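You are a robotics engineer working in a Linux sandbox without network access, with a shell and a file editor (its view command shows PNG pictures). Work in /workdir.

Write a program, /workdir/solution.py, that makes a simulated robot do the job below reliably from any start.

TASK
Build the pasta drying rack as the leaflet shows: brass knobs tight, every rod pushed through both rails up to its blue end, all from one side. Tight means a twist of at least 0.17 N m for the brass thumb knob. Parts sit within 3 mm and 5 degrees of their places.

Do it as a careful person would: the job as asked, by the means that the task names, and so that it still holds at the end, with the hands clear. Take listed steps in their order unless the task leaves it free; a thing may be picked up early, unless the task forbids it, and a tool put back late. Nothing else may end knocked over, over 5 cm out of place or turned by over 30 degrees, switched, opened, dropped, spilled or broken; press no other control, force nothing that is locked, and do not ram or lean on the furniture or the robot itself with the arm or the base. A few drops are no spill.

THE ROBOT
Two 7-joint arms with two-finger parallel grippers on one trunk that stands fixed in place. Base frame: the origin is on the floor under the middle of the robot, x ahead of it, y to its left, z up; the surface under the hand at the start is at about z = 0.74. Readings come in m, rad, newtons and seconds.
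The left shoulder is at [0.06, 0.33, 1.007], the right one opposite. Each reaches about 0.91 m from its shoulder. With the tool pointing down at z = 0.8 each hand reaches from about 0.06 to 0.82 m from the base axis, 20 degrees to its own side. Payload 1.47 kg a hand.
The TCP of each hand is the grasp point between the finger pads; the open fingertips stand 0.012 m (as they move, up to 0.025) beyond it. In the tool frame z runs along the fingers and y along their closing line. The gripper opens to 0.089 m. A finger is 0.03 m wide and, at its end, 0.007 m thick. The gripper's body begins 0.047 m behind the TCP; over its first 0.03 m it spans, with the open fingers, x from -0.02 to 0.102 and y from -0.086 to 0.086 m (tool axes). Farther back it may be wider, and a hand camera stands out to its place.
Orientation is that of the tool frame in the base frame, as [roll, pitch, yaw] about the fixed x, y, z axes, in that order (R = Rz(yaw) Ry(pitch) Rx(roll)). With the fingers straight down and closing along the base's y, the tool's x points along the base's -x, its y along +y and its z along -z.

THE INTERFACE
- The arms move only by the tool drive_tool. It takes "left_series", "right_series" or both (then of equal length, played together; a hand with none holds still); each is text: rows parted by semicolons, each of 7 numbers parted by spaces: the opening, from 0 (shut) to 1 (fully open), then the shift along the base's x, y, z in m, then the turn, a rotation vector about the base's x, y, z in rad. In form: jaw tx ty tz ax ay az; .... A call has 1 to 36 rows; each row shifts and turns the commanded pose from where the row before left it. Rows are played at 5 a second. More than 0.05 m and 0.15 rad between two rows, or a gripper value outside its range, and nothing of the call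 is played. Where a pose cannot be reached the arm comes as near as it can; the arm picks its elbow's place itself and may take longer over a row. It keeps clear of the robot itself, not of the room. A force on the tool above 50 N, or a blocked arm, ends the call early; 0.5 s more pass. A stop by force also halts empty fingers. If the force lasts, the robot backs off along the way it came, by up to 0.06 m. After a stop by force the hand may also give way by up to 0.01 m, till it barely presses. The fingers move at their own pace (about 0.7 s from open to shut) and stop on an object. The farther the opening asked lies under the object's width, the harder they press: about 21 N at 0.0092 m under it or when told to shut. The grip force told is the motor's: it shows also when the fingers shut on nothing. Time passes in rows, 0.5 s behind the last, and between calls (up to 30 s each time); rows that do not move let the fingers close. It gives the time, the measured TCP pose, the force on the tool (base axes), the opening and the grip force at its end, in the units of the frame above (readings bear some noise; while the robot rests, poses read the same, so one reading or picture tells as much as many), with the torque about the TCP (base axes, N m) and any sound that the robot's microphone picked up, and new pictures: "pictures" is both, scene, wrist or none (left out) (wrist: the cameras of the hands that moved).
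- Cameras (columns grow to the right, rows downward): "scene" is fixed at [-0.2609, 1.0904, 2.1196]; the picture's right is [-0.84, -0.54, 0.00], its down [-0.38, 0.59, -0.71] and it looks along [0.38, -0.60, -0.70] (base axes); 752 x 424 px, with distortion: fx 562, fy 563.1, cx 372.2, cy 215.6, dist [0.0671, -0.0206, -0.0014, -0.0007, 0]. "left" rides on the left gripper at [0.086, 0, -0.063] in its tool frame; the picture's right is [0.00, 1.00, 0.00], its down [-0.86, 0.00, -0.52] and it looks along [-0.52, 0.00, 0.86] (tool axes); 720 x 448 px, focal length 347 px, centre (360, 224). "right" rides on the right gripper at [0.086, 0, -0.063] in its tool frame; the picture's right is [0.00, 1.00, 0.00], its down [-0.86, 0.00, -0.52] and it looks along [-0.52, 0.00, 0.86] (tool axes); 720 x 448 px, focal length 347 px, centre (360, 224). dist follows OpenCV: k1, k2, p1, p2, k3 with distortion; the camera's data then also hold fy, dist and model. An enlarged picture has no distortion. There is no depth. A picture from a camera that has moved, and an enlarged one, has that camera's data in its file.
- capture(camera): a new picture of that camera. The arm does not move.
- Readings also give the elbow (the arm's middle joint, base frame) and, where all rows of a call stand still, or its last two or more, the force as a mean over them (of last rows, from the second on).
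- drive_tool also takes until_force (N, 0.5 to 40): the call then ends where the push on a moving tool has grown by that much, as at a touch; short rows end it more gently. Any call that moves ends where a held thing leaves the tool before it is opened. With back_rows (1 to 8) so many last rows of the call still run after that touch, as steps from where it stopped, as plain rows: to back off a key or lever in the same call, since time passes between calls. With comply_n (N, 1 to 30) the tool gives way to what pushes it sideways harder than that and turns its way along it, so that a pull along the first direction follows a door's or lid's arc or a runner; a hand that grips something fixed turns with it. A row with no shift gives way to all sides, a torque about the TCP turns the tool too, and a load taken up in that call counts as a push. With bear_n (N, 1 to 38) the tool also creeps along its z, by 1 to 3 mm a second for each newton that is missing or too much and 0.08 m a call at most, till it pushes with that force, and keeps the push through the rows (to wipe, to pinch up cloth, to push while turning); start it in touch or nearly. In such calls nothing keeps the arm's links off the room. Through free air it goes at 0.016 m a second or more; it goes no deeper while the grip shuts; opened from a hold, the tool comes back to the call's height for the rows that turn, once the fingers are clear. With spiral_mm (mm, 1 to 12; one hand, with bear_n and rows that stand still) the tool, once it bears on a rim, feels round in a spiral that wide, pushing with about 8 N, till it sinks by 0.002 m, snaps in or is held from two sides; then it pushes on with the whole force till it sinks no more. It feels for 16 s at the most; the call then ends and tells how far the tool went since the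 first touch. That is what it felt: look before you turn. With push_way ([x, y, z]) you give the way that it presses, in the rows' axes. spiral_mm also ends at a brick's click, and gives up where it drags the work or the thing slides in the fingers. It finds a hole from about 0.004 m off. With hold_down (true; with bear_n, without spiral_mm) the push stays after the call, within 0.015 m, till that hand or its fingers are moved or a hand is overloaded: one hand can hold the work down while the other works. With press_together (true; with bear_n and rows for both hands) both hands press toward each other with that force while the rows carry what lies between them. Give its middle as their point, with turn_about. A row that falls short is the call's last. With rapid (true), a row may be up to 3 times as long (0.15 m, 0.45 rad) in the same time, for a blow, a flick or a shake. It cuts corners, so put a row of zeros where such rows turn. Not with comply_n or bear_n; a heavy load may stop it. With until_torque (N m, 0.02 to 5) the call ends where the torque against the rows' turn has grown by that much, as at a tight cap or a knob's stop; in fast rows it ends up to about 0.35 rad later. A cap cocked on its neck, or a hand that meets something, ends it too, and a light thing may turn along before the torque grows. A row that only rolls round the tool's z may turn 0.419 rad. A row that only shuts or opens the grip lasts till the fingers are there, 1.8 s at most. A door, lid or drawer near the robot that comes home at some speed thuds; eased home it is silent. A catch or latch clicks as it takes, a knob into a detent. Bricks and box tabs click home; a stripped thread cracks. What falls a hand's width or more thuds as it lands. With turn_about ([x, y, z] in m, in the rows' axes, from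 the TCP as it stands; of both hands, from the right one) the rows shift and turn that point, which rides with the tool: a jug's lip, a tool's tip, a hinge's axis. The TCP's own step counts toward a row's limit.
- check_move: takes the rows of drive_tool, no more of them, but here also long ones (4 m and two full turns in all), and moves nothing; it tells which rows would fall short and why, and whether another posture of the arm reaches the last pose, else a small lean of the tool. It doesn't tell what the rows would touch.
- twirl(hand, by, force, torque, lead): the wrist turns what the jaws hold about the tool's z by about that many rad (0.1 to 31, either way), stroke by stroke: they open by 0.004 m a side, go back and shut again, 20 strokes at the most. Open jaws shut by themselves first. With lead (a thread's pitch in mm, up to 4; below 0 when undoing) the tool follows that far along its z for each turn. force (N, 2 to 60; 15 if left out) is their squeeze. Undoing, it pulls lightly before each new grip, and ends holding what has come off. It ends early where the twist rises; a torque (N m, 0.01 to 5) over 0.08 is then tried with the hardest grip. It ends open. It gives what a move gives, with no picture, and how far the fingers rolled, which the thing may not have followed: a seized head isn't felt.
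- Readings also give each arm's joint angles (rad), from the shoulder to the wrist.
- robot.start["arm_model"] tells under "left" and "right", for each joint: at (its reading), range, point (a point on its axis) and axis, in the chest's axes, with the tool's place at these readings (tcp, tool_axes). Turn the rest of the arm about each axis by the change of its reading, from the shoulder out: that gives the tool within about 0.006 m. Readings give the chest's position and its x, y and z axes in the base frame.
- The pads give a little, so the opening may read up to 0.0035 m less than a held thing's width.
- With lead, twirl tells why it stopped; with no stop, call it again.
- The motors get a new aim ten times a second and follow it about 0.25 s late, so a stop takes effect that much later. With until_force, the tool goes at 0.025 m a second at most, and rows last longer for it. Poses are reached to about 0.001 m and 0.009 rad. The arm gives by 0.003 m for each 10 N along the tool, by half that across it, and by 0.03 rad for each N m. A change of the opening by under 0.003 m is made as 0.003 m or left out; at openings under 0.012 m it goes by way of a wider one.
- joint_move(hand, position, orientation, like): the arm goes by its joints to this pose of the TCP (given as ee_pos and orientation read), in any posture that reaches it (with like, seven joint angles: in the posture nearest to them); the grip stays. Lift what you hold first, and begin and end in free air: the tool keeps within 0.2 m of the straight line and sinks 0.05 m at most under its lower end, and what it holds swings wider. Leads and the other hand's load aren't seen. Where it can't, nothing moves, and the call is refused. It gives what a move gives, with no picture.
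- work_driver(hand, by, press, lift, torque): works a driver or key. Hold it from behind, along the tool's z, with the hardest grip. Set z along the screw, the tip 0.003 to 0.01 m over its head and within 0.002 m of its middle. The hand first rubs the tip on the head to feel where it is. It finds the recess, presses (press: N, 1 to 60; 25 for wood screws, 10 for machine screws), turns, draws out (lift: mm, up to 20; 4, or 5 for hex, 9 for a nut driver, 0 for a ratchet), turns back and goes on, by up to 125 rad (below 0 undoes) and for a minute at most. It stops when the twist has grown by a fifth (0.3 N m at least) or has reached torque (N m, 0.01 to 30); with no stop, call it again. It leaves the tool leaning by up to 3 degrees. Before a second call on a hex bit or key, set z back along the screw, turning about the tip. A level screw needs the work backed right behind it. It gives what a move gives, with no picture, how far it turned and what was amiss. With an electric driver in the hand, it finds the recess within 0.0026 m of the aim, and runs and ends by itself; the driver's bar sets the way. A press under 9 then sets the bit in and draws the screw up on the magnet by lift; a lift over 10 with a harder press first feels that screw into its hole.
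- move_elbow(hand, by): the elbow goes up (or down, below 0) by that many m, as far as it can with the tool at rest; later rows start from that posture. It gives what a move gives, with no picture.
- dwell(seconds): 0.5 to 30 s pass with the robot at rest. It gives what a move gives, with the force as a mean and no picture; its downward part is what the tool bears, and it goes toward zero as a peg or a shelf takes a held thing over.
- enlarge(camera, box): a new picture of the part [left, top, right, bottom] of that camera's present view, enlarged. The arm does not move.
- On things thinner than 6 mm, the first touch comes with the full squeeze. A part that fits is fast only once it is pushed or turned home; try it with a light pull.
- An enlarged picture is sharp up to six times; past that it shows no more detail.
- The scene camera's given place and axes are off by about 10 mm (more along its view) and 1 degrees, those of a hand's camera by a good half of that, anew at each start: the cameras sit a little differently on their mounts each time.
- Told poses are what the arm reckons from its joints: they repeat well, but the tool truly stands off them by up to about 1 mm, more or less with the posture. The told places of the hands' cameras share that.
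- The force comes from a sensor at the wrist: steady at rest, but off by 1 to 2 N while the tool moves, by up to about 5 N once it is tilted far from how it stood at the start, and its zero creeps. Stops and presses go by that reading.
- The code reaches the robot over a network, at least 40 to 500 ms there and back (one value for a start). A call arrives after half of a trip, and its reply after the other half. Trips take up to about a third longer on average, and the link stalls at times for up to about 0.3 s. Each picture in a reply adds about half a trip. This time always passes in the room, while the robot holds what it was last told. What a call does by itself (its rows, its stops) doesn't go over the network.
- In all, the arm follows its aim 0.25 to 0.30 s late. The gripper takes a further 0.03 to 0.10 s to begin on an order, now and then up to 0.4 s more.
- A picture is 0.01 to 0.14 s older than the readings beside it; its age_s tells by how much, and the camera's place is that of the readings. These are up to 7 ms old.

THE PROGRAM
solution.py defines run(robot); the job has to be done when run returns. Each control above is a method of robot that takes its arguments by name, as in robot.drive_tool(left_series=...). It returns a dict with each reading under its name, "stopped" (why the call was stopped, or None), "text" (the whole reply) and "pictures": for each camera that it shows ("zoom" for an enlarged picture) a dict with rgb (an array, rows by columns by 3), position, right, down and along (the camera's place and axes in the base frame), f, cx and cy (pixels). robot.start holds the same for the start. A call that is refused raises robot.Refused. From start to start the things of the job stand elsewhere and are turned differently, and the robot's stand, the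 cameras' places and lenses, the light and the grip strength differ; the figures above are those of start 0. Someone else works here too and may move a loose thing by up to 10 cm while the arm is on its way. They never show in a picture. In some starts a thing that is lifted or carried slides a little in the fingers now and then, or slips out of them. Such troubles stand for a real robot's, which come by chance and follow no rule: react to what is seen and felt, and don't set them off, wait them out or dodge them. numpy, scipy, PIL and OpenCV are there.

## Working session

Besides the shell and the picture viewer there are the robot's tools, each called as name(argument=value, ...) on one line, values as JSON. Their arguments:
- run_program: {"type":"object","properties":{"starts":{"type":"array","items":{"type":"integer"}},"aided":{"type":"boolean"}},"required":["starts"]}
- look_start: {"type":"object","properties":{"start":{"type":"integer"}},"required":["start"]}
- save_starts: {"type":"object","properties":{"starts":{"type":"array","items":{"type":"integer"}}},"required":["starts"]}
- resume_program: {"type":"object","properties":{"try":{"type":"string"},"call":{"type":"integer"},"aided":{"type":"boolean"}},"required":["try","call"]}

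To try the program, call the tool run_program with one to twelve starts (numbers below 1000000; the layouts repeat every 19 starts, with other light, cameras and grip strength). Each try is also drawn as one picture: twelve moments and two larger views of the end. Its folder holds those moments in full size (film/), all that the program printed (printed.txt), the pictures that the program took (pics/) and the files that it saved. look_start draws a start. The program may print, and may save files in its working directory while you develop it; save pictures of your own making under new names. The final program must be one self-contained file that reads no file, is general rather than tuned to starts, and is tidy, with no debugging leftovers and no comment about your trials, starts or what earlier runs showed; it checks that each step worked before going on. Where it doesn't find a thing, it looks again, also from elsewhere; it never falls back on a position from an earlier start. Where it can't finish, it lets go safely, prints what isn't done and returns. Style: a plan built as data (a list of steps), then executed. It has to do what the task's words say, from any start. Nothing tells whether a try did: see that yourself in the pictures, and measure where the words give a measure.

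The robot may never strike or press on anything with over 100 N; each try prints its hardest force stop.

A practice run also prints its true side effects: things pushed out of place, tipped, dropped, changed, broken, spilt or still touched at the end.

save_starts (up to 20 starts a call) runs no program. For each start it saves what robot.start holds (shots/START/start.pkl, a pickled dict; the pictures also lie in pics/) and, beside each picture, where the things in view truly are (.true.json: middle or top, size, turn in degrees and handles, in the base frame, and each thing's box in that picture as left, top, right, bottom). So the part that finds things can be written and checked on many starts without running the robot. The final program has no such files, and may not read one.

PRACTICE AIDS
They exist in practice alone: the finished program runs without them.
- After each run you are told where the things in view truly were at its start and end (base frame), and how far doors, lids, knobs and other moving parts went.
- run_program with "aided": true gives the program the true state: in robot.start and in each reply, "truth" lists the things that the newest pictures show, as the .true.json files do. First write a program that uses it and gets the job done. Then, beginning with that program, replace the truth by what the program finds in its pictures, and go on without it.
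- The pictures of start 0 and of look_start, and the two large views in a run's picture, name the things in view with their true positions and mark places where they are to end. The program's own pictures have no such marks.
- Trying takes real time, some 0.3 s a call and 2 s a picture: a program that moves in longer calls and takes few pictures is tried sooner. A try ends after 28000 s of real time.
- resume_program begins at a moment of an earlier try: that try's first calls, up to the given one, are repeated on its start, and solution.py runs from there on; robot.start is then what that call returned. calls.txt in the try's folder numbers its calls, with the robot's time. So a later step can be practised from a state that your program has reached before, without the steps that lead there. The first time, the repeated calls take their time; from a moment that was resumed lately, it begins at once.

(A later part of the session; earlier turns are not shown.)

```bash
cd /workdir && cat src/d_eyes.py
```

```text
# ---------------------------------------------------------------- seeing

def fingers(opening):
    """The two fingers at that opening, in the tool frame."""
    tip = np.interp(opening, (0.03, 0.06, 0.089), (FINGERTIP, 0.0205, 0.012))
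    return Part("fingers", [Solid((0, s * (opening + thick) / 2, tip - start - 0.04), (0.03, thick, 0.08))
                            for s in (-1, 1) for start, thick in ((0, 0.007), (0.02, 0.014), (0.045, 0.03))])


class View:
    """A picture of a hand's camera, with the tool pose at which it was taken."""

    def __init__(self, picture, arm):
        self.arm, self.focus = arm, picture["f"]
        self.image = cv2.GaussianBlur(picture["rgb"].astype(np.float32), (0, 0), 0.7)
        self.size = np.array(self.image.shape[1::-1])
        self.centre = np.array([picture["cx"], picture["cy"]]) - 0.5
        axes = Rotation.from_matrix(np.array([picture[k] for k in ("right", "down", "along")]).T).as_matrix()
        self.tool = frame(axes, picture["position"]) @ inverse(CAMERA_MOUNT)
        self.fingers = Thing(fingers(arm.reading("finger_gap")), self.tool)

    @property
    def camera(self):
        return self.tool @ self.arm.mount

    @cached_property
    def tint(self):
        """Hue and saturation of each pixel, balanced by the table's green."""
        red, green, blue = np.log(self.image + 6).transpose(2, 0, 1)
        chroma = np.dstack([red - green, blue - green])
        if self.arm.table_chroma is None:
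            self.arm.table_chroma = np.median(chroma[(chroma < (-0.06, -0.04)).all(axis=-1) & (green > 4)], axis=0)
        x, y = (chroma - self.arm.table_chroma - 0.17).transpose(2, 0, 1)
        return np.degrees(np.arctan2(y, x)), np.hypot(x, y) * (red + blue > 6)

    def mask(self, colour):
        (hue, saturation), (lowest, highest, palest) = self.tint, colour
        return ((hue > lowest) & (hue < highest) & (saturation > palest)).astype(np.float32)

    def project(self, points):
        local = place(inverse(self.camera), points)
        return local[..., :2] / np.maximum(local[..., 2:], 1e-3) * self.focus + self.centre

    def rays(self, pixels):
        """The sight lines through these pixels, in the camera's frame."""
        return np.concatenate([(pixels - self.centre) / self.focus, np.ones_like(pixels[..., :1])], axis=-1)

    def hides(self, thing, points, margin):
        local = inverse(thing.pose)
        eye, points = place(local, origin(self.camera)), place(local, points)
        return np.any([solid.blocks(eye, points, margin) for solid in thing.part.solids], axis=0)

    def shows(self, points, others):
        pixels = self.project(points)
        shown = ((pixels > 3) & (pixels < self.size - 4)).all(axis=-1)
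        for thing in [self.fingers, *others]:
            shown[shown] = ~self.hides(thing, points[shown], 0.0015)
        return shown

    def edges_of(self, thing, others):
        """Points and directions of those edges of the thing that should stand out in this picture."""
        edges = thing.part.edges
        sight = unit(place(inverse(thing.pose), origin(self.camera)) - edges[:, :3])
        facing = np.sort([(sight * edges[:, i:i + 3]).sum(axis=1) for i in (6, 9)], axis=0)
        edges = edges[(facing[1] > 0) & (facing[0] <= 0) | (facing[0] > 0.2) & (edges[:, 12] > 0)]
        points = place(thing.pose, edges[:, :3])
        shown = self.shows(points, others) & ~self.hides(thing, points, -0.0003) & (points[:, 2] > TABLE_TOP + 0.004)
        return np.hstack([points, edges[:, 3:6] @ thing.pose[:3, :3].T])[shown]


def sample(image, pixels):
    return cv2.remap(image, pixels.astype(np.float32), None, cv2.INTER_LINEAR, borderMode=cv2.BORDER_REPLICATE)


class Outline:
    """The edges that some things should show in a view."""

    def __init__(self, view, things, others):
        edges = np.vstack([view.edges_of(thing, [t for t in (*things, *others) if t is not thing]) for thing in things])
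        self.view, self.points, self.pixels = view, edges[:, :3], view.project(edges[:, :3])
        self.along = unit(view.project(self.points + 1e-4 * edges[:, 3:]) - self.pixels)
        self.across = self.along[:, ::-1] * (1, -1)
        self.scale = view.focus / np.linalg.norm(self.points - origin(view.camera), axis=1)

    def contrast(self, pixels, width):
        """The change of colour across the edges, were they at these pixels (one row of pixels for each case)."""
        apart = np.maximum(width * self.scale, 1)[:, None]
        change = sum(s * sample(self.view.image, pixels + apart * (s * self.across + t * self.along))
                     for s, t in product((-1, 1), (-0.6, 0.6)))
        return np.linalg.norm(change, axis=-1) / 2

    def merits(self, motions, width):
        """How well the edges would lie after each of these motions."""
        points = self.points @ motions[:, :3, :3].transpose(0, 2, 1) + motions[:, None, :3, 3]
        return np.tanh(self.contrast(self.view.project(points), width) / 15).sum(axis=1)

    def seek(self, reach):
        """Finds each edge within reach: the plane through the camera in which it is seen, and how clear it is."""
        span, steps = np.maximum(reach * self.scale, 2), np.linspace(-1, 1, 25)
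        contrast = self.contrast(self.pixels + np.outer(steps, span)[..., None] * self.across, reach / 12)
        peaks = (contrast[1:-1] >= contrast[:-2]) & (contrast[1:-1] > contrast[2:])
        best = np.argmax(peaks * np.sqrt(contrast[1:-1]) * np.exp(-0.7 * steps[1:-1, None] ** 2), axis=0)
        before, top, after = np.take_along_axis(contrast, best + np.arange(3)[:, None], axis=0)
        offset = steps[best + 1] + np.clip((after - before) / (2 * top - before - after + 1e-6), -1, 1) / 24
        found = self.pixels + (span * offset)[:, None] * self.across
        planes = unit(np.cross(self.view.rays(found), self.view.rays(found + self.along)))
        return planes, np.tanh(np.maximum(top - 3, 0) / 12) * peaks.any(axis=0)


def outlines(views, things, others):
    return [outline for outline in (Outline(view, things, others) for view in views) if len(outline.points)]


def refine(things, views, others, motion, guess, spread, reaches):
    """Improves the guess until the edges of the moved things lie on those seen; gives the share that were found."""
    def misses(guess):
        change = motion(guess) @ inverse(now)
        return np.concatenate([(place(inverse(line.view.camera) @ change, line.points) * plane).sum(axis=1)
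                               for line, plane in zip(lines, planes)])

    for reach in reaches:
        now = motion(guess)
        lines = outlines(views, [Thing(thing.part, now @ thing.pose) for thing in things], others)
        if sum(len(line.points) for line in lines) < 12:
            return 0.0, guess
        planes, clearness = zip(*(line.seek(reach) for line in lines))
        clearness = np.concatenate(clearness)
        for _ in range(4):
            miss = misses(guess)
            slopes = np.array([misses(guess + 0.01 * step) - miss for step in np.eye(len(guess))]).T / 0.01
            weights = clearness / (1 + (miss / (0.2 * reach)) ** 2) / (0.25 * reach) ** 2
            guess = guess - np.linalg.solve(slopes.T @ (slopes * weights[:, None]) + np.diag(np.power(spread, -2.0)),
                                            slopes.T @ (miss * weights) + guess / np.square(spread))
    return np.mean(clearness * np.exp(-(misses(guess) / 0.0008) ** 2)), guess


SCATTER = np.random.default_rng(0).normal(size=(3000, 6)) * np.linspace(0, 1.6, 3000)[:, None]


def fit(things, views, others, spread, pivot=None):
    """The motion that lays the things' edges best on those in the views, and the share of the edges found.

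    It is sought among nudges of the given spread in the pivot's frame, by a scatter that narrows round by round.
    """
    pivot = shift(*origin(things[0].pose)) if pivot is None else pivot
    lines, guesses = outlines(views, things, others), np.zeros(6)
    for size, width in ((1, 0.001), (0.3, 0.0007), (0.1, 0.0004)):
        guesses = np.resize(guesses, SCATTER.shape) + SCATTER * spread * size
        nudges = np.tile(np.eye(4), (len(guesses), 1, 1))
        nudges[:, :3, :3] = Rotation.from_rotvec(guesses[:, 3:], degrees=True).as_matrix()
        nudges[:, :3, 3] = guesses[:, :3] / 1000
        merits = sum(line.merits(pivot @ nudges @ inverse(pivot), width) for line in lines)
        guesses = guesses[np.argsort(0.3 * ((guesses / spread) ** 2).sum(axis=1) - merits)[:60]]
    results = [refine(things, views, others, lambda six: pivot @ nudge(six) @ inverse(pivot), guess, spread,
                      (0.002, 0.0014, 0.001)) for guess in (np.zeros(6), guesses[0])]
    share, guess = max(results, key=lambda result: result[0])
    return pivot @ nudge(guess) @ inverse(pivot), share


FOUND = 0.55        # the share of its edges by which a thing counts as seen


def locate(things, views, others, spread, pivot=None):
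    """Moves the things, as one, to where the views show them; tells whether they do show them."""
    motion, share = fit(things, views, others, spread, pivot)
    for thing in things if share > FOUND else ():
        thing.pose = motion @ thing.pose
    return share > FOUND


def calibrate(arm, base, views):
    """Corrects the mount of the arm's camera, and the base's pose, by views of the base from several sides."""
    start = base.pose

    def motion(guess):
        arm.mount = CAMERA_MOUNT @ nudge(guess[6:])
        return start @ nudge(guess) @ inverse(start)

    share, guess = refine([base], views, [], motion, np.zeros(12), (20, 20, 0.5, 0.1, 0.1, 20, 10, 10, 10, 1, 1, 1),
                          (0.04, 0.03, 0.02, 0.014, 0.008, 0.004, 0.002, 0.0015))
    base.pose = motion(guess) @ start
    return share


CELL = 0.003
GRID = np.stack(np.meshgrid(np.arange(0.2, 1.0, CELL), np.arange(-0.7, 0.8, CELL), 0.0), axis=-1)[:, :, 0]
RESTING = (4, 4, 0.1, 0.3, 0.3, 2)      # how far a thing on a surface may be from where it was taken to be


def overhead(views, colour, height, level, others):
    """A map of a level plane: the share of the views that show the colour there, leaving out known things."""
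    points, coloured, seen = GRID + (0, 0, level + height), 0, 0.2
    for view in views:
        eye = origin(view.camera)
        shown = view.shows(eye + (points - eye) * (eye[2] - level - 0.01) / (eye[2] - level - height), others)
        coloured, seen = coloured + shown * sample(view.mask(colour), view.project(points)), seen + shown
    return np.float32(coloured / seen)


def stands_out(image, yaw, x, length, width):
    """How far a turned rectangle, x ahead of each cell of a map, exceeds its surroundings."""
    radius = int((abs(x) + np.hypot(length, width) / 2 + 0.012) / CELL)
    steps = np.arange(-radius, radius + 1) * CELL
    beyond = np.abs(np.dstack(np.meshgrid(steps, steps)) @ turn(z=yaw)[:2, :2] - (x, 0)) - (length / 2, width / 2)
    inside, wider = (np.clip((more - beyond) / CELL + 0.5, 0, 1).prod(axis=-1) for more in (0, 0.008))
    kernel = inside / inside.sum() - 0.7 * (wider - inside) / (wider - inside).sum()
    return cv2.filter2D(image, -1, np.float32(kernel), borderType=cv2.BORDER_CONSTANT)


def spots(patches, views, others, level, count):
    """The places on a surface where these coloured patches stand out best, with their scores."""
    maps = [overhead(views, colour, height, level, others) for colour, height, *_ in patches]
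    oblong = any(length > width for *_, length, width in patches)
    best, best_yaw = np.zeros((2, *GRID.shape[:2]))
    for yaw in np.arange(-90, 270 if len(patches) > 1 else 90, 2.5) if oblong else [0]:
        score = np.min([stands_out(image, yaw, *patch[2:]) for image, patch in zip(maps, patches)], axis=0)
        best_yaw[score > best], best = yaw, np.maximum(best, score)
    peaks = np.argwhere((best > 0.25) & (best == cv2.dilate(best, np.ones((9, 9)))))
    peaks = sorted(map(tuple, peaks), key=lambda cell: -best[cell])[:count]
    return [(best[cell], shift(*GRID[cell][:2], level) @ turn(z=best_yaw[cell])) for cell in peaks]


def overlaps(thing, others):
    spheres = part_spheres(thing)
    spheres = spheres[spheres[:, 3] == thing.part.solids[0].half.min()]
    return clearance(spheres[:, :3], spheres[:, 3], others) < -0.004


def find(part, views, others, count, level=TABLE_TOP):
    """Up to count things of that kind at rest on a surface: spotted by colour, confirmed by their edges."""
    rated = []
    for rank, (patches, poses) in enumerate(part.rests if count else ()):
        for (score, spot), pose in product(spots(patches, views, others, level, count + 3), poses):
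            thing = Thing(part, spot @ pose)
            lines = outlines(views, [thing], others)
            if lines and not overlaps(thing, others):
                lines = sorted(lines, key=lambda line: -line.scale.sum())[:2]
                motions, shares = zip(*(fit([thing], [line.view], others, RESTING) for line in lines))
                rated.append((score + np.mean(shares) - 0.1 * rank, Thing(part, motions[np.argmax(shares)] @ thing.pose)))
    found = []
    for rating, thing in sorted(rated, key=lambda pair: -pair[0]):
        if rating > 0.85 and not overlaps(thing, found):
            found.append(thing)
    return found[:count]
```

```bash
cd /workdir && sed -n 1,420p src/e_build.py
```

```text
# ---------------------------------------------------------------- the job

CORNERS = [(1, -1), (1, 1), (-1, -1), (-1, 1)]
HOLES = range(3, -4, -1)
CUBE = np.array(list(product((-1, 1), repeat=3)))
SEARCH = [(0, 0), (0, 0), (1, 0), (-1, 0), (0, 1), (0, -1), (2, 0), (-2, 0)]    # in steps of a part's play
ROD_LEFT = 0.022        # of a rod's way, when the fingers leave it to press on its end
STROKE = 240            # of the wrist, while a knob runs down its thread
TIGHT = 0.26            # N m, with a margin over the 0.17 asked for

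# Viewpoints as roll, tilt and distance of the camera; and as arm, place from the base's middle and roll.
CALIBRATION_VIEWS = [(0, 35, 0.38), (-110, 10, 0.34), (-40, -5, 0.30), (40, 25, 0.28), (110, 10, 0.34)]
SURVEY_VIEWS = [("right", 0.02, -0.30, 0), ("right", 0, -0.30, -80), ("left", 0, 0.02, 50), ("left", -0.10, 0.20, 30),
                ("left", 0.16, 0.24, 0), ("left", 0.12, 0.46, -30), ("left", -0.10, 0.46, -30)]
WIDE, NARROW = 0.014, 0.009     # by how much the fingers stand wider than a part, to take it and to leave it


def aside(part, steps):
    """A shift across the part's way."""
    return shift(*part.play * (steps[0] * np.roll(part.way, 1) + steps[1] * np.roll(part.way, 2)))


@dataclass
class Hold:
    """How a thing is to be handled: the arm, the grasp, and how the thing is turned in its seat."""
    arm: Arm
    thing: Thing
    grasp: Grasp
    twist: np.ndarray

    def tool(self, back=0.0):
        return self.thing.pose @ self.grasp.pose @ shift(z=-back)


class Builder:
    def __init__(self, robot):
        self.robot = robot
        self.arms = {side: Arm(robot, side) for side in ("right", "left")}
        self.base = None        # the pose of the base's top
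        self.middle = None      # of the place of work
        self.mounted = {}       # poses in the base's frame, by part and slot
        self.loose, self.fixtures = [], []
        self.source = None      # where the thing in the hand was taken from
        self.surveys = 0

    def rack(self, without=None):
        return [Thing(BASE, self.base)] + [Thing(job[0], self.base @ pose)
                                           for job, pose in self.mounted.items() if job != without]

    def obstacles(self, without=None):
        rack = [] if self.base is None else self.rack(without)
        return rack + self.fixtures + [thing for thing in self.loose if thing is not without]

    # Getting about.

    def travel(self, arm, goal):
        """Goes to the goal by the lowest route that keeps clear of everything."""
        things = self.obstacles()
        for height in np.arange(min(arm.aim[2, 3], goal[2, 3], 1.15), 1.2, 0.02):
            ends = [arm.within_reach(raised(end, height)) if end[2, 3] < height else end for end in (arm.aim, goal)]
            poses = ends[:1] + arm.between(*ends, step=0.012)
            room = clearance(*arm.body(poses, arm.opening), things)
            wanted = [[room[i] + 0.25 * distance(pose, ends[i]) - 0.002 for pose in poses] for i in (0, -1)]
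            if (room >= np.clip(np.min(wanted, axis=0), 0.004, 0.035 if arm.load else 0.025)).all():
                break
        arm.go(*[end for end in ends if end is not arm.aim and end is not goal], goal)

    def park(self, arm):
        if distance(arm.aim, arm.rest) > 0.01:
            self.travel(arm, arm.rest)
        if abs(arm.reading("joint angles")[0]) > 1:     # the elbow has wandered
            arm.take_posture(arm.rest)

    def use(self, arm):
        for other in self.arms.values():
            if other is not arm or abs(arm.reading("joint angles")[0]) > 1.8 and not arm.load:
                self.park(other)
        return arm

    def look_at(self, arm, target, roll, tilt, reach):
        """Takes a view of the target from that far, or from as much farther as gives the hand room."""
        for more in np.arange(0, 0.15, 0.015):
            pose = arm.viewpoint(target, reach + more, arm.facing(target, roll, tilt))
            if clearance(*arm.body([pose], arm.opening), self.obstacles()) > 0.025:
                break
        self.travel(self.use(arm), pose)
        return arm.look()

    def get_ready(self):
        for arm in self.arms.values():
            arm.go(raised(arm.aim, 1.10))
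            arm.take_posture(arm.rest)

    # Finding things.

    def spot_base(self, views):
        """Takes the base's pose roughly from its colour; tells whether these views show it."""
        for score, pose in spots(BASE.rests[0][0], views, [], TABLE_TOP, 1):
            if score > 0.4:
                self.base = raised(pose, BASE_TOP)
                return True
        return False

    def find_base(self):
        others = ([self.look_at(arm, (ahead, 0.05 * arm.sign, TABLE_TOP), 0, 30, 0.45)]
                  for arm, ahead in product(self.arms.values(), (0.45, 0.65, 0.3)))
        if not self.spot_base([arm.first_view for arm in self.arms.values()]) and not any(map(self.spot_base, others)):
            raise Mishap("the base is not to be seen")
        self.middle = origin(raised(self.base, TABLE_TOP))

    def calibrate(self, side):
        arm = self.arms[side]
        views = [self.look_at(arm, origin(self.base), roll * arm.sign, tilt, reach)
                 for roll, tilt, reach in CALIBRATION_VIEWS]
        self.spot_base(views)
        base = Thing(BASE, self.base)
        if calibrate(arm, base, views) < 0.7:
            arm.mount = CAMERA_MOUNT
            raise Mishap(f"the {side} camera's views of the base don't agree")
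        self.base = raised(base.pose, BASE_TOP)

    def track_rack(self, view):
        """Corrects the rack's pose by a view of its base; tells whether it still stands about where it stood."""
        base, *others = self.rack()
        found = locate([base], [view], others + view.arm.carried() + self.loose, (3, 3, 1, 0.2, 0.2, 1))
        self.base = shift(*origin(base.pose)[:2], BASE_TOP) @ turn(z=heading(base.pose))
        return found

    def find_rack(self, arm):
        """Looks at the rack from above, and searches for it if it has been moved."""
        for roll in (0, 50, -50):
            last_seen, view = self.base, self.look_at(arm, origin(self.base), roll, 25, 0.42)
            if self.track_rack(view) or self.spot_base([view]) and self.track_rack(view):
                return view
            self.base = last_seen
        raise Mishap("the rack is not to be seen")

    def survey(self):
        """Finds all loose parts anew; each round of views is taken from other sides than the last."""
        views, wanted = [], {part: part.count - sum(job[0] is part for job in self.mounted)
                             for part in (ROD, LEG, RAIL, KNOB)}
        for _ in range(2):
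            twist = (0, 35, -35)[self.surveys % 3]
            self.surveys += 1
            views.append(self.find_rack(self.arms["right"]))
            views += [self.look_at(self.arms[side], self.middle + (x, y, 0), roll + twist, 25, 0.42)
                      for side, x, y, roll in SURVEY_VIEWS]
            self.loose = []
            for part, count in wanted.items():
                self.loose += find(part, views, self.obstacles(), count)
                if part is LEG and not self.fixtures:
                    self.fixtures = leg_stand([thing for thing in self.loose if thing.part is LEG])
            if len(self.loose) == sum(wanted.values()):
                break

    # Setting the base where both arms can work on it.

    def draw_in(self):
        for _ in range(3):
            pull = self.pull_needed()
            if pull < 0.006:
                return
            arm, hook = self.plan_hook()
            arm.opening = FULL_OPENING
            self.travel(self.use(arm), shift(z=0.04) @ hook)
            if not self.track_rack(arm.look()):
                raise Mishap("the base is not where it was")
            if arm.feel([hook], 6):
                raise Mishap("there is no room behind the base")
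            arm.go(shift(x=-pull - 0.011) @ hook, step=0.008)
            arm.go(shift(x=0.008) @ arm.aim, shift(x=0.008, z=0.05) @ arm.aim)
            self.base = shift(x=-pull) @ self.base
            self.find_rack(arm)

    def pull_needed(self):
        """How far the base has to come for an upright hand to reach each knob; less if parts lie in its way."""
        studs = [origin(raised(self.base @ seat(KNOB, corner), 0.97)) for corner in CORNERS]
        spheres, rooms = np.vstack([(0, 0, 0, 0), *map(part_spheres, self.loose)]), []
        for pull in np.arange(0, 0.2, 0.005):
            stretch = max(min(arm.stretch(tool_pose(stud - (pull, 0, 0), 0)) for arm in self.arms.values())
                          for stud in studs)
            rooms.append(clearance(spheres[:, :3], spheres[:, 3], [Thing(BASE, shift(x=-pull) @ self.base)]))
            crowded = rooms[-1] < min(0.02, rooms[0] - 0.002)
            if stretch <= (FULL_STRETCH - 0.004 if crowded else GOOD_STRETCH):
                break
        return pull

    def plan_hook(self):
        """The arm and the pose in which its open fingers stand behind the base's far edge."""
        side, options = 0.015 - 0.15 * np.tan(np.radians(heading(self.base))), []
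        for arm, tilt in product(self.arms.values(), range(0, 45, 5)):
            corner = (0.155 + 0.017 * np.tan(np.radians(tilt)), side, -0.017)
            pose = self.base @ tool_pose(corner, 180, tilt) @ shift(x=0.015, z=-0.012)
            options.append((arm.effort(pose) + arm.effort(shift(z=0.04) @ pose) + tilt / 10, arm, pose))
        return min(options, key=lambda option: option[0])[1:]

    # Taking a part.

    def plan_hold(self, things, job):
        """The easiest way to take one of these things and to bring it to its seat."""
        part, options = job[0], []
        goal = self.base @ self.seat(job) @ shift(x=-ROD_LEFT * (part is ROD))

        def ways(arm, grasp, margin, poses, lead, others):
            found = []
            for pose in poses:
                tool = pose @ grasp.pose
                route = [tool @ shift(z=-back) for back in np.linspace(0, part.standoff, 4)]
                cost = arm.effort(tool) + arm.effort(route[-1]) + arm.effort(pose @ lead @ grasp.pose) + arm.stretch(tool)
                if cost < np.inf:
                    points, radii = arm.body(route, grasp.width + margin)
                    room = clearance(points, radii, others).min()
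                    if room > -0.002 and (points[..., 2] - radii).min() > TABLE_TOP:
                        found.append((cost + (max(0, 0.012 - room) / 0.004) ** 2, arm.roll(tool), pose))
            return found

        for arm, grasp in product(self.arms.values(), part.grasps):
            price = grasp.cost + (0 if (arm.side == "right") == (part is ROD) else 6)
            puts = ways(arm, grasp, NARROW, goal @ part.turns, shift(*part.hover), self.obstacles(job))
            for thing in things if puts else ():
                picks = puts if job in self.mounted else ways(
                    arm, grasp, WIDE, thing.pose @ part.turns, shift(z=0.045), self.obstacles(thing))
                for pick, put in product(picks, puts):
                    cost = price + pick[0] + put[0] + abs(pick[1] - put[1]) / 300
                    options.append((cost, arm, thing, grasp, pick[2], put[2]))
        if not options:
            raise Mishap(f"no {part.name} lies within reach")
        _, arm, thing, grasp, thing.pose, put = min(options, key=lambda option: option[0])
        return Hold(self.use(arm), thing, grasp, inverse(goal) @ put)

    def approach(self, hold, margin):
        hold.arm.opening = hold.grasp.width + margin
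        self.travel(hold.arm, hold.tool(hold.thing.part.standoff))
        return hold.arm.look()

    def inspect(self, thing, view, spread):
        pivot = shift(*thing.middle()) @ turn(z=heading(thing.pose))
        found = locate([thing], [view], self.obstacles(thing), spread, pivot)
        if not found or np.linalg.norm(thing.middle() - origin(pivot)) > 0.01:
            raise Mishap(f"the {thing.part.name} is not where it was")

    def grip(self, hold):
        arm, part = hold.arm, hold.thing.part
        if arm.feel([hold.tool()], 8):
            raise Mishap(f"the fingers met something beside the {part.name}")
        arm.set_fingers(0)
        if abs(arm.reading("finger_gap") - hold.grasp.width) > 0.003:
            raise Mishap(f"the {part.name} is not between the fingers")
        planned = inverse(hold.grasp.pose)
        off = origin(inverse(arm.pose()) @ hold.thing.pose) - origin(planned)
        arm.load, self.source = Thing(part, shift(off[0], 0, off[2]) @ planned), hold.thing.pose

    def fetch(self, job):
        part = job[0]
        hold = self.plan_hold([thing for thing in self.loose if thing.part is part], job)
        arm, thing, spread = hold.arm, hold.thing, np.array(RESTING)
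        if part is RAIL:        # its ends show only from the side
            roll = wrap(arm.roll(hold.tool()) % 180 - 90)
            self.inspect(thing, self.look_at(arm, thing.middle(), roll, 25, 0.24), spread)
            spread[0] = 0.5
        self.inspect(thing, self.approach(hold, WIDE), spread)
        self.grip(hold)
        self.loose.remove(thing)
        arm.go(shift(z=0.045) @ arm.aim, step=0.015)
        return hold

    def release(self, arm, back):
        arm.load = None
        arm.set_fingers(min(arm.reading("finger_gap") + NARROW, FULL_OPENING))
        arm.back_off(back)

    # Putting it in its place.

    @staticmethod
    def seat(job):
        """Where the part is let go: a knob on top of its thread, any other in its seat."""
        return shift(z=THREAD_LENGTH * (job[0] is KNOB)) @ seat(*job)

    def sight_load(self, arm, job, target):
        """Measures how the part sits in the hand; gives a view, and an enlarged one of its tip and the target."""
        part, view = job[0], arm.look()
        held = Thing(part, view.tool @ arm.load.pose)
        ends = np.vstack([end + 0.012 * CUBE for end in (place(held.pose, part.tip), target)])
        views, pivot = [view, arm.zoom(view, ends)], frame(held.pose[:3, :3], place(view.tool, (0, 0, 0.012)))
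        level, down, pitch = part.slide
        for height in (down, 0.1):      # unless it has slid, its height is known best from where it was taken
            motion, share = fit([held], views, self.rack(job), (level, 0.5, height, 0.3, pitch, 0.5), pivot)
            if distance(motion @ pivot, pivot) > 0.003:
                break
        if share < FOUND:
            raise Mishap(f"the {part.name} sits badly in the fingers")
        arm.load.pose, arm.aim = inverse(view.tool) @ motion @ held.pose, arm.pose()
        return views

    def sight_seat(self, job, views, ahead=0.0):
        """The seat's pose, or one ahead of it. On top of the legs, which have some play, the parts there tell it."""
        way, rack = np.array(job[0].way), self.rack(job)
        goal = self.base @ self.seat(job) @ shift(*ahead * way)
        near = [thing for thing in rack if thing.part in (LEG, RAIL) and clearance(origin(goal)[None], 0, [thing]) < 0.025]
        if near:
            others = views[0].arm.carried() + [thing for thing in rack if thing not in near]
            motion, share = fit(near, views, others, (*1.2 - 1.1 * np.abs(way), 0.1, 0.1, 0.2), goal)
            goal = motion @ goal if share > FOUND else goal
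        return goal

    def line_up(self, hold, job):
        """Hovers before the seat and measures both the part in the hand and the seat; gives the part's goal."""
        arm, part = hold.arm, job[0]

        def hover():
            return self.base @ self.seat(job) @ hold.twist @ shift(*part.hover) @ inverse(arm.load.pose)

        for _ in range(4):
            self.travel(arm, hover())
            mouth = place(self.base @ self.seat(job) @ hold.twist, part.tip - part.entry * np.array(part.way))
            views = self.sight_load(arm, job, mouth)
            if not self.track_rack(views[0]):
                self.find_rack(arm)
            elif distance(arm.aim, hover()) < 0.012:
                return self.sight_seat(job, views[1:]) @ hold.twist
        raise Mishap(f"the {part.name} can't be lined up")

    def push(self, arm, job, goal, start, end):
        """Pushes the held part from start to end before its goal; tells whether it got there."""
        part = job[0]
        try:
            short = arm.push(goal @ inverse(arm.load.pose), goal[:3, :3] @ part.way, start, end)
            if part is KNOB and short > part.slack:
                arm.feel_for_hole()
        finally:
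            self.mounted[job] = inverse(self.base) @ arm.carried()[0].pose
        return shortfall(arm.carried()[0], goal) < max(end, 0) + part.slack

    def thread(self, arm, job):
        """Swings a rod about the first rail's hole till its tip faces that of the second, and pushes it in."""
        for steps in SEARCH:
            views = self.sight_load(arm, job, place(self.base @ self.seat(job), (2 * SOCKET_Y, 0, 0)))
            rod, far = arm.carried()[0].pose, self.sight_seat(job, views, 2 * SOCKET_Y) @ aside(ROD, steps)
            hole = place(rod, (ROD.pause + 0.009, 0, 0))
            swing = turn(*np.degrees(np.cross(rod[:3, 0], unit(origin(far) - hole))))
            start = shift(*hole) @ swing @ shift(*-hole) @ rod
            arm.go(start @ inverse(arm.load.pose))
            if self.push(arm, job, start @ shift(x=ROD.pause), ROD.pause - 0.01, ROD_LEFT):
                return True
            arm.go(start @ inverse(arm.load.pose), step=0.01)
        return False

    def insert(self, hold, job):
        arm, part, way = hold.arm, job[0], np.array(job[0].way)
        for steps in SEARCH:
            goal = self.line_up(hold, job) @ aside(part, steps)
            before = [goal @ shift(*-(part.entry + gap) * way) @ inverse(arm.load.pose) for gap in (0.012, 0.005)]
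            arm.go(*before)
            if self.push(arm, job, goal, part.entry + 0.003, part.pause) and (part is not ROD or self.thread(arm, job)):
                return
            del self.mounted[job]
            arm.go(before[0], step=0.02)
        raise Mishap(f"the {part.name} does not go in")

    def mount(self, part, slot):
        job, hold = (part, slot), None
        if job not in self.mounted:
            hold = self.fetch(job)
            with suppress(Slip):        # it may have dropped into its place, which is looked at next
                self.insert(hold, job)
            self.mounted.setdefault(job, self.seat(job))
            self.release(hold.arm, part.standoff)
        else:
            hold = self.plan_hold([Thing(part, self.base @ self.mounted[job])], job)
            self.travel(hold.arm, self.base @ self.mounted[job] @ hold.grasp.pose @ shift(z=-part.standoff))
        goal, short = self.measure(job, hold.arm.look())
        if short > part.slack and abs(self.press(hold.arm, job, goal, short)) > part.slack:
            raise Mishap(f"the {part.name} does not go home")
        self.mounted[job] = self.seat(job)

    def measure(self, job, view):
        """The seat of a mounted part and how far short of it the part is; by other views if this one doesn't tell."""
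        part, way, arm = job[0], np.array(job[0].way), view.arm
        for roll in (None, 50, -50):
            if roll is not None:
                view = self.look_at(arm, origin(self.base @ self.mounted[job]), roll, 15, 0.22)
            if not self.track_rack(view):
                self.find_rack(arm)
                continue
            goal = self.sight_seat(job, [view])
            for short in (shortfall(Thing(part, self.base @ self.mounted[job]), goal), 0):
                thing = Thing(part, goal @ shift(*-short * way))
                if locate([thing], [view], self.rack(job), (*0.5 + 4 * np.abs(way), 0.4, 0.4, 0.4), thing.pose):
                    return goal, shortfall(thing, goal)
        del self.mounted[job]
        raise Mishap(f"the {part.name} is not in its place")

    def press(self, arm, job, goal, short):
        """Presses a part along its way with the shut fingertips; gives how far short of the goal it stays."""
        part, attitude = job[0], arm.aim[:3, :3]
        way = goal[:3, :3] @ part.way
        corner = 0.015 * np.sign(np.round(way @ attitude[:, 0], 1))
        pose = frame(attitude, place(goal, part.tail)) @ shift(x=-corner, z=-FINGERTIP)
        arm.set_fingers(0)
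        self.travel(arm, shift(*-(short + 0.012) * way) @ pose)
        short = arm.push(pose, way, short + 0.008, -0.012)
        self.mounted[job] = self.seat(job) @ shift(*-short * np.array(part.way))
        arm.back_off(0.03)
        return short

    # Screwing a knob down.

    def tighten(self, corner):
        job, opening = (KNOB, corner), 0.035
        if job not in self.mounted:
            self.mount(*job)
        above = place(self.base @ self.seat(job), (0, 0, 0.03))
        arm = min(self.arms.values(), key=lambda a: max(a.stretch(tool_pose(above, 0)), 0.625 * (a.side == "right")))
        arm.opening = opening
        self.travel(self.use(arm), arm.within_reach(shift(z=0.028) @ arm.facing(above, STROKE / 2)))
        goal, _ = self.measure(job, arm.look())
        left = origin(self.mounted[job])[2] - origin(seat(*job))[2]
        pose = arm.facing(place(goal, (0, 0, left - THREAD_LENGTH + 0.013)), STROKE / 2)
```

```bash
cd /workdir && sed -n 421,900p src/e_build.py; cat src/z_dev.py
```

```text
        self.travel(arm, shift(z=0.02) @ pose)
        if arm.feel([pose], 6):
            raise Mishap("the fingers met the knob")
        for _ in range(int(left / THREAD_PITCH * 360 / STROKE)):
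            stroke = [arm.aim @ turn(z=roll) for roll in np.linspace(0, STROKE, 12)]
            if arm.play(stroke, [0] * 12, until_torque=0.1):
                break
            sunk = shift(z=-THREAD_PITCH * STROKE / 360)
            arm.play(stroke[-1:] + [sunk @ pose for pose in stroke[::-1]], [opening] * 13)
        tight = any(arm.twirl(12, TIGHT) for _ in range(3))
        arm.back_off(0.025)
        if abs(self.press(arm, job, goal, -THREAD_LENGTH / 2) + THREAD_LENGTH) > KNOB.slack or not tight:
            raise Mishap("the knob is not tight on the rail")

    # Ending, and starting over.

    def finish(self):
        for arm in self.arms.values():
            self.park(arm)

    def let_go(self):
        """Sets down what a hand still holds where it was taken, and draws the hands back."""
        for arm in self.arms.values():
            if arm.load and arm.reading("finger_gap") > 0.003:
                with suppress(Mishap):
                    pose = self.source @ inverse(arm.load.pose)
                    self.travel(arm, shift(z=0.045) @ pose)
                    arm.feel([shift(z=-0.02) @ pose], TOUCH)
            arm.load = None
            if distance(arm.aim, arm.rest) > 0.01:
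                with suppress(Mishap):
                    self.release(arm, 0.05 * (arm.aim[2, 3] < 1.0))

    def attempt(self, step, *details):
        """Carries out one step, with fresh looks after each mishap; tells whether it was done."""
        for count in range(5):
            try:
                if count and self.surveys:
                    self.survey()
                step(self, *details)
                return True
            except (Mishap, self.robot.Refused) as mishap:
                print(f"Trouble in {step.__name__}: {mishap}")
                self.let_go()
        return False


PLAN = [
    ("raise the hands", Builder.get_ready),
    ("find the base", Builder.find_base),
    *[(f"calibrate the {side} camera", Builder.calibrate, side) for side in ("left", "right")],
    ("find the parts", Builder.survey),
    ("bring the base within reach", Builder.draw_in),
    *[(f"leg {corner}", Builder.mount, LEG, corner) for corner in CORNERS],
    *[(f"rail {side}", Builder.mount, RAIL, side) for side in (-1, 1)],
    *[step for corner in CORNERS for step in ((f"knob {corner}", Builder.mount, KNOB, corner),
                                              (f"tighten knob {corner}", Builder.tighten, corner))],
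    *[(f"rod {hole}", Builder.mount, ROD, hole) for hole in HOLES],
    ("clear the hands", Builder.finish),
]


def run(robot):
    builder = Builder(robot)
    for index, (_, *step) in enumerate(PLAN):
        if not builder.attempt(*step):
            builder.attempt(Builder.finish)
            print("Not done:", ", ".join(name for name, *_ in PLAN[index:-1]))
            return
    print("The rack is built.")


# ================================================================ development logging
import pickle, sys as _sys, time as _time, traceback as _tb
np.set_printoptions(precision=4, suppress=True, linewidth=200)
TIME_LIMIT = 1400
class Dev:
    out = None; robot = None; builder = None; step = ''; fits = []; troubles = 0
def note(*a): Dev.out.write(' '.join(str(x) for x in a) + '\n')
def print(*a):
    note('PRINT', *a); Dev.troubles += 1
    if Dev.troubles > 6: raise SystemError('too many troubles')
def _six(P): return np.r_[origin(P) * 1000, np.degrees(rotation_vector(P))].round(1)
class Recorder:
    def __init__(s, robot):
        s.robot = robot; s.start = robot.start; s.Refused = robot.Refused; s.calls = 0; s.time = 0
        s.log = [dict(name='start', reply=s.strip(robot.start))]; s.truth = robot.start.get('truth')
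    def strip(s, r):
        r = dict(r); r['pictures'] = {k: {a: b for a, b in p.items() if a != 'rgb'} for k, p in (r.get('pictures') or {}).items()}; return r
    def __getattr__(s, name):
        def call(**kw):
            if s.time > TIME_LIMIT: raise SystemError('time limit')
            try: r = getattr(s.robot, name)(**kw)
            except s.Refused as e:
                s.log.append(dict(name=name, kw=kw, reply={}, refused=str(e))); raise
            s.calls += 1; s.time = r.get('time', s.time)
            s.log.append(dict(name=name, kw=kw, reply=s.strip(r), wall=_time.time(), tag=Dev.step))
            if r.get('pictures') and name != 'enlarge': s.truth = r.get('truth')
            extra = [l for l in r['text'].split('\n') if l and not l.startswith(('time', 'left_', 'right_', 'chest', 'fingers rolled', 'strokes')) and 'joints allow' not in l and 'force on the tool changed' not in l]
            if extra and name in ('drive_tool', 'joint_move', 'twirl'): note('     call', s.calls, 't', s.time, r.get('fingers rolled', ''), [e[:150] for e in extra])
            return r
        return call
    def save(s): pickle.dump(s.log, open('log.pkl', 'wb')); pickle.dump(Dev.fits, open('fits.pkl', 'wb'))
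def _true(thing):
    """truth minus belief, mm"""
    T = Dev.robot.truth or []
    c = place(thing.pose, {LEG: (0, 0, -.053), KNOB: (0, 0, -.007), ROD: (.0975, 0, 0), RAIL: (0, 0, 0), BASE: (0, 0, -.014)}[thing.part])
    t = min((t for t in T if thing.part.name in t['name']), key=lambda t: np.linalg.norm(t['centre'] - c), default=None)
    if t is None or np.linalg.norm(t['centre'] - c) > .15: return '-'
    return f"{((t['centre'] - c) * 1000).round(1)} tilt {t['tilt']:.0f}"
_vinit = View.__init__
def _view(self, picture, arm): _vinit(self, picture, arm); self.call = Dev.robot.calls; self.gap = float(arm.reading('finger_gap'))
View.__init__ = _view
_fit = fit
def fit(things, views, others, spread, pivot=None):
    motion, share = _fit(things, views, others, spread, pivot)
    f = _sys._getframe(1); who = f.f_back.f_code.co_name if f.f_code.co_name == 'locate' else f.f_code.co_name
    if who != '<genexpr>' and who != 'find':
        Dev.fits.append(dict(who=who, step=Dev.step, things=[(t.part.name, t.pose) for t in things], others=[(t.part.name, t.pose) for t in others], views=[(v.call, v.arm.side, v.gap) for v in views], mount=views[0].arm.mount, spread=np.array(spread), pivot=pivot, motion=motion, share=share, call=Dev.robot.calls))
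        P = shift(*origin(things[0].pose)) if pivot is None else pivot
        note(f'   c{Dev.robot.calls} {who} {things[0].part.name} {share:.2f}' + ' LOW' * int(share < FOUND + .1), _six(inverse(P) @ motion @ P), 'true', _true(Thing(things[0].part, motion @ things[0].pose)) if who != 'sight_seat' else '')
    return motion, share
_find = find
def find(part, views, others, count, *a):
    t = _time.process_time(); F = _find(part, views, others, count, *a)
    note('   find', part.name, len(F), 'of', count, f'{_time.process_time() - t:.0f}s', [f.middle().round(3).tolist() for f in F]); return F
_cal = calibrate
def calibrate(arm, base, views):
    r = _cal(arm, base, views); note('   cal', arm.side, round(r, 2), _six(inverse(CAMERA_MOUNT) @ arm.mount), _true(base)); return r
def _wrap(name, before=None, after=None):
    f = getattr(Builder, name)
    def g(self, *a):
        if before: before(self, *a)
        r = f(self, *a)
        if after: after(self, r, *a)
        return r
    setattr(Builder, name, g)
def _step(b, step, *d):
    Dev.builder = b; Dev.step = step.__name__ + ' ' + ' '.join(str(getattr(x, 'name', x)) for x in d); note('===', Dev.step, 't', Dev.robot.time, 'call', Dev.robot.calls)
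    if Dev.robot.calls: Dev.robot.save()
_wrap('attempt', _step)
_wrap('plan_hold', after=lambda b, h, things, job: note('   hold', h.arm.side, h.thing.middle().round(3), 'cost', round(h.grasp.cost, 1), 'lean', split_pose(h.tool())[1].round()[:2], 'roll', round(h.arm.roll(h.tool())), round(h.arm.roll(b.base @ b.seat(job) @ h.twist @ h.grasp.pose))))
_wrap('push', after=lambda b, r, arm, job, goal, start, end: note('   push', job[0].name, round(end * 1000), 'home' if r else 'MISSED', _six(inverse(goal) @ arm.carried()[0].pose), 'touch' if arm.reply['stopped'] else 'free', arm.reading('contact_force').round(1)))
_wrap('press', after=lambda b, r, arm, job, goal, short: note('   press', job[0].name, round(short * 1000, 1), '->', round(r * 1000, 1)))
_ffh = Arm.feel_for_hole
def _f(arm):
    p = arm.pose(); t = Dev.robot.time; _ffh(arm); note('   SPIRAL', ((origin(arm.pose()) - origin(p)) * 1000).round(1), round(Dev.robot.time - t, 1), 's stopped:', arm.reply['stopped'], arm.reading('contact_force'), [l for l in arm.reply['text'].split('\n') if not l.startswith(('left_', 'right_', 'chest', 'time'))])
Arm.feel_for_hole = _f
_lu = Builder.line_up
def _l(b, hold, job):
    goal = _lu(b, hold, job); mode = int(round(b.robot.start['left_ee_pos'][0] * 1e4)) % 3
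    if FORCE and job == (KNOB, (-1, 1)) and not getattr(b, 'forced', 0):
        b.forced = 1; note('   FORCED', mode)
        if mode == 1: return shift(x=0.003) @ goal
        if mode == 2: return shift(z=-0.0035) @ goal
    return goal
FORCE = True
Builder.line_up = _l
_wrap('pull_needed', after=lambda b, r: note('   pull', round(r, 3)))
_wrap('let_go', lambda b: note('   TRUTH', [(t['name'][-4:], t['centre'], t['yaw'], t['tilt']) for t in Dev.robot.truth or []]))
_run = run
def run(robot):
    Dev.out = open('out.txt', 'w', buffering=1); Dev.robot = Recorder(robot)
    try: _run(Dev.robot)
    except Exception: note(_tb.format_exc())
    note('END t', Dev.robot.time, 'calls', Dev.robot.calls); Dev.robot.save()
```

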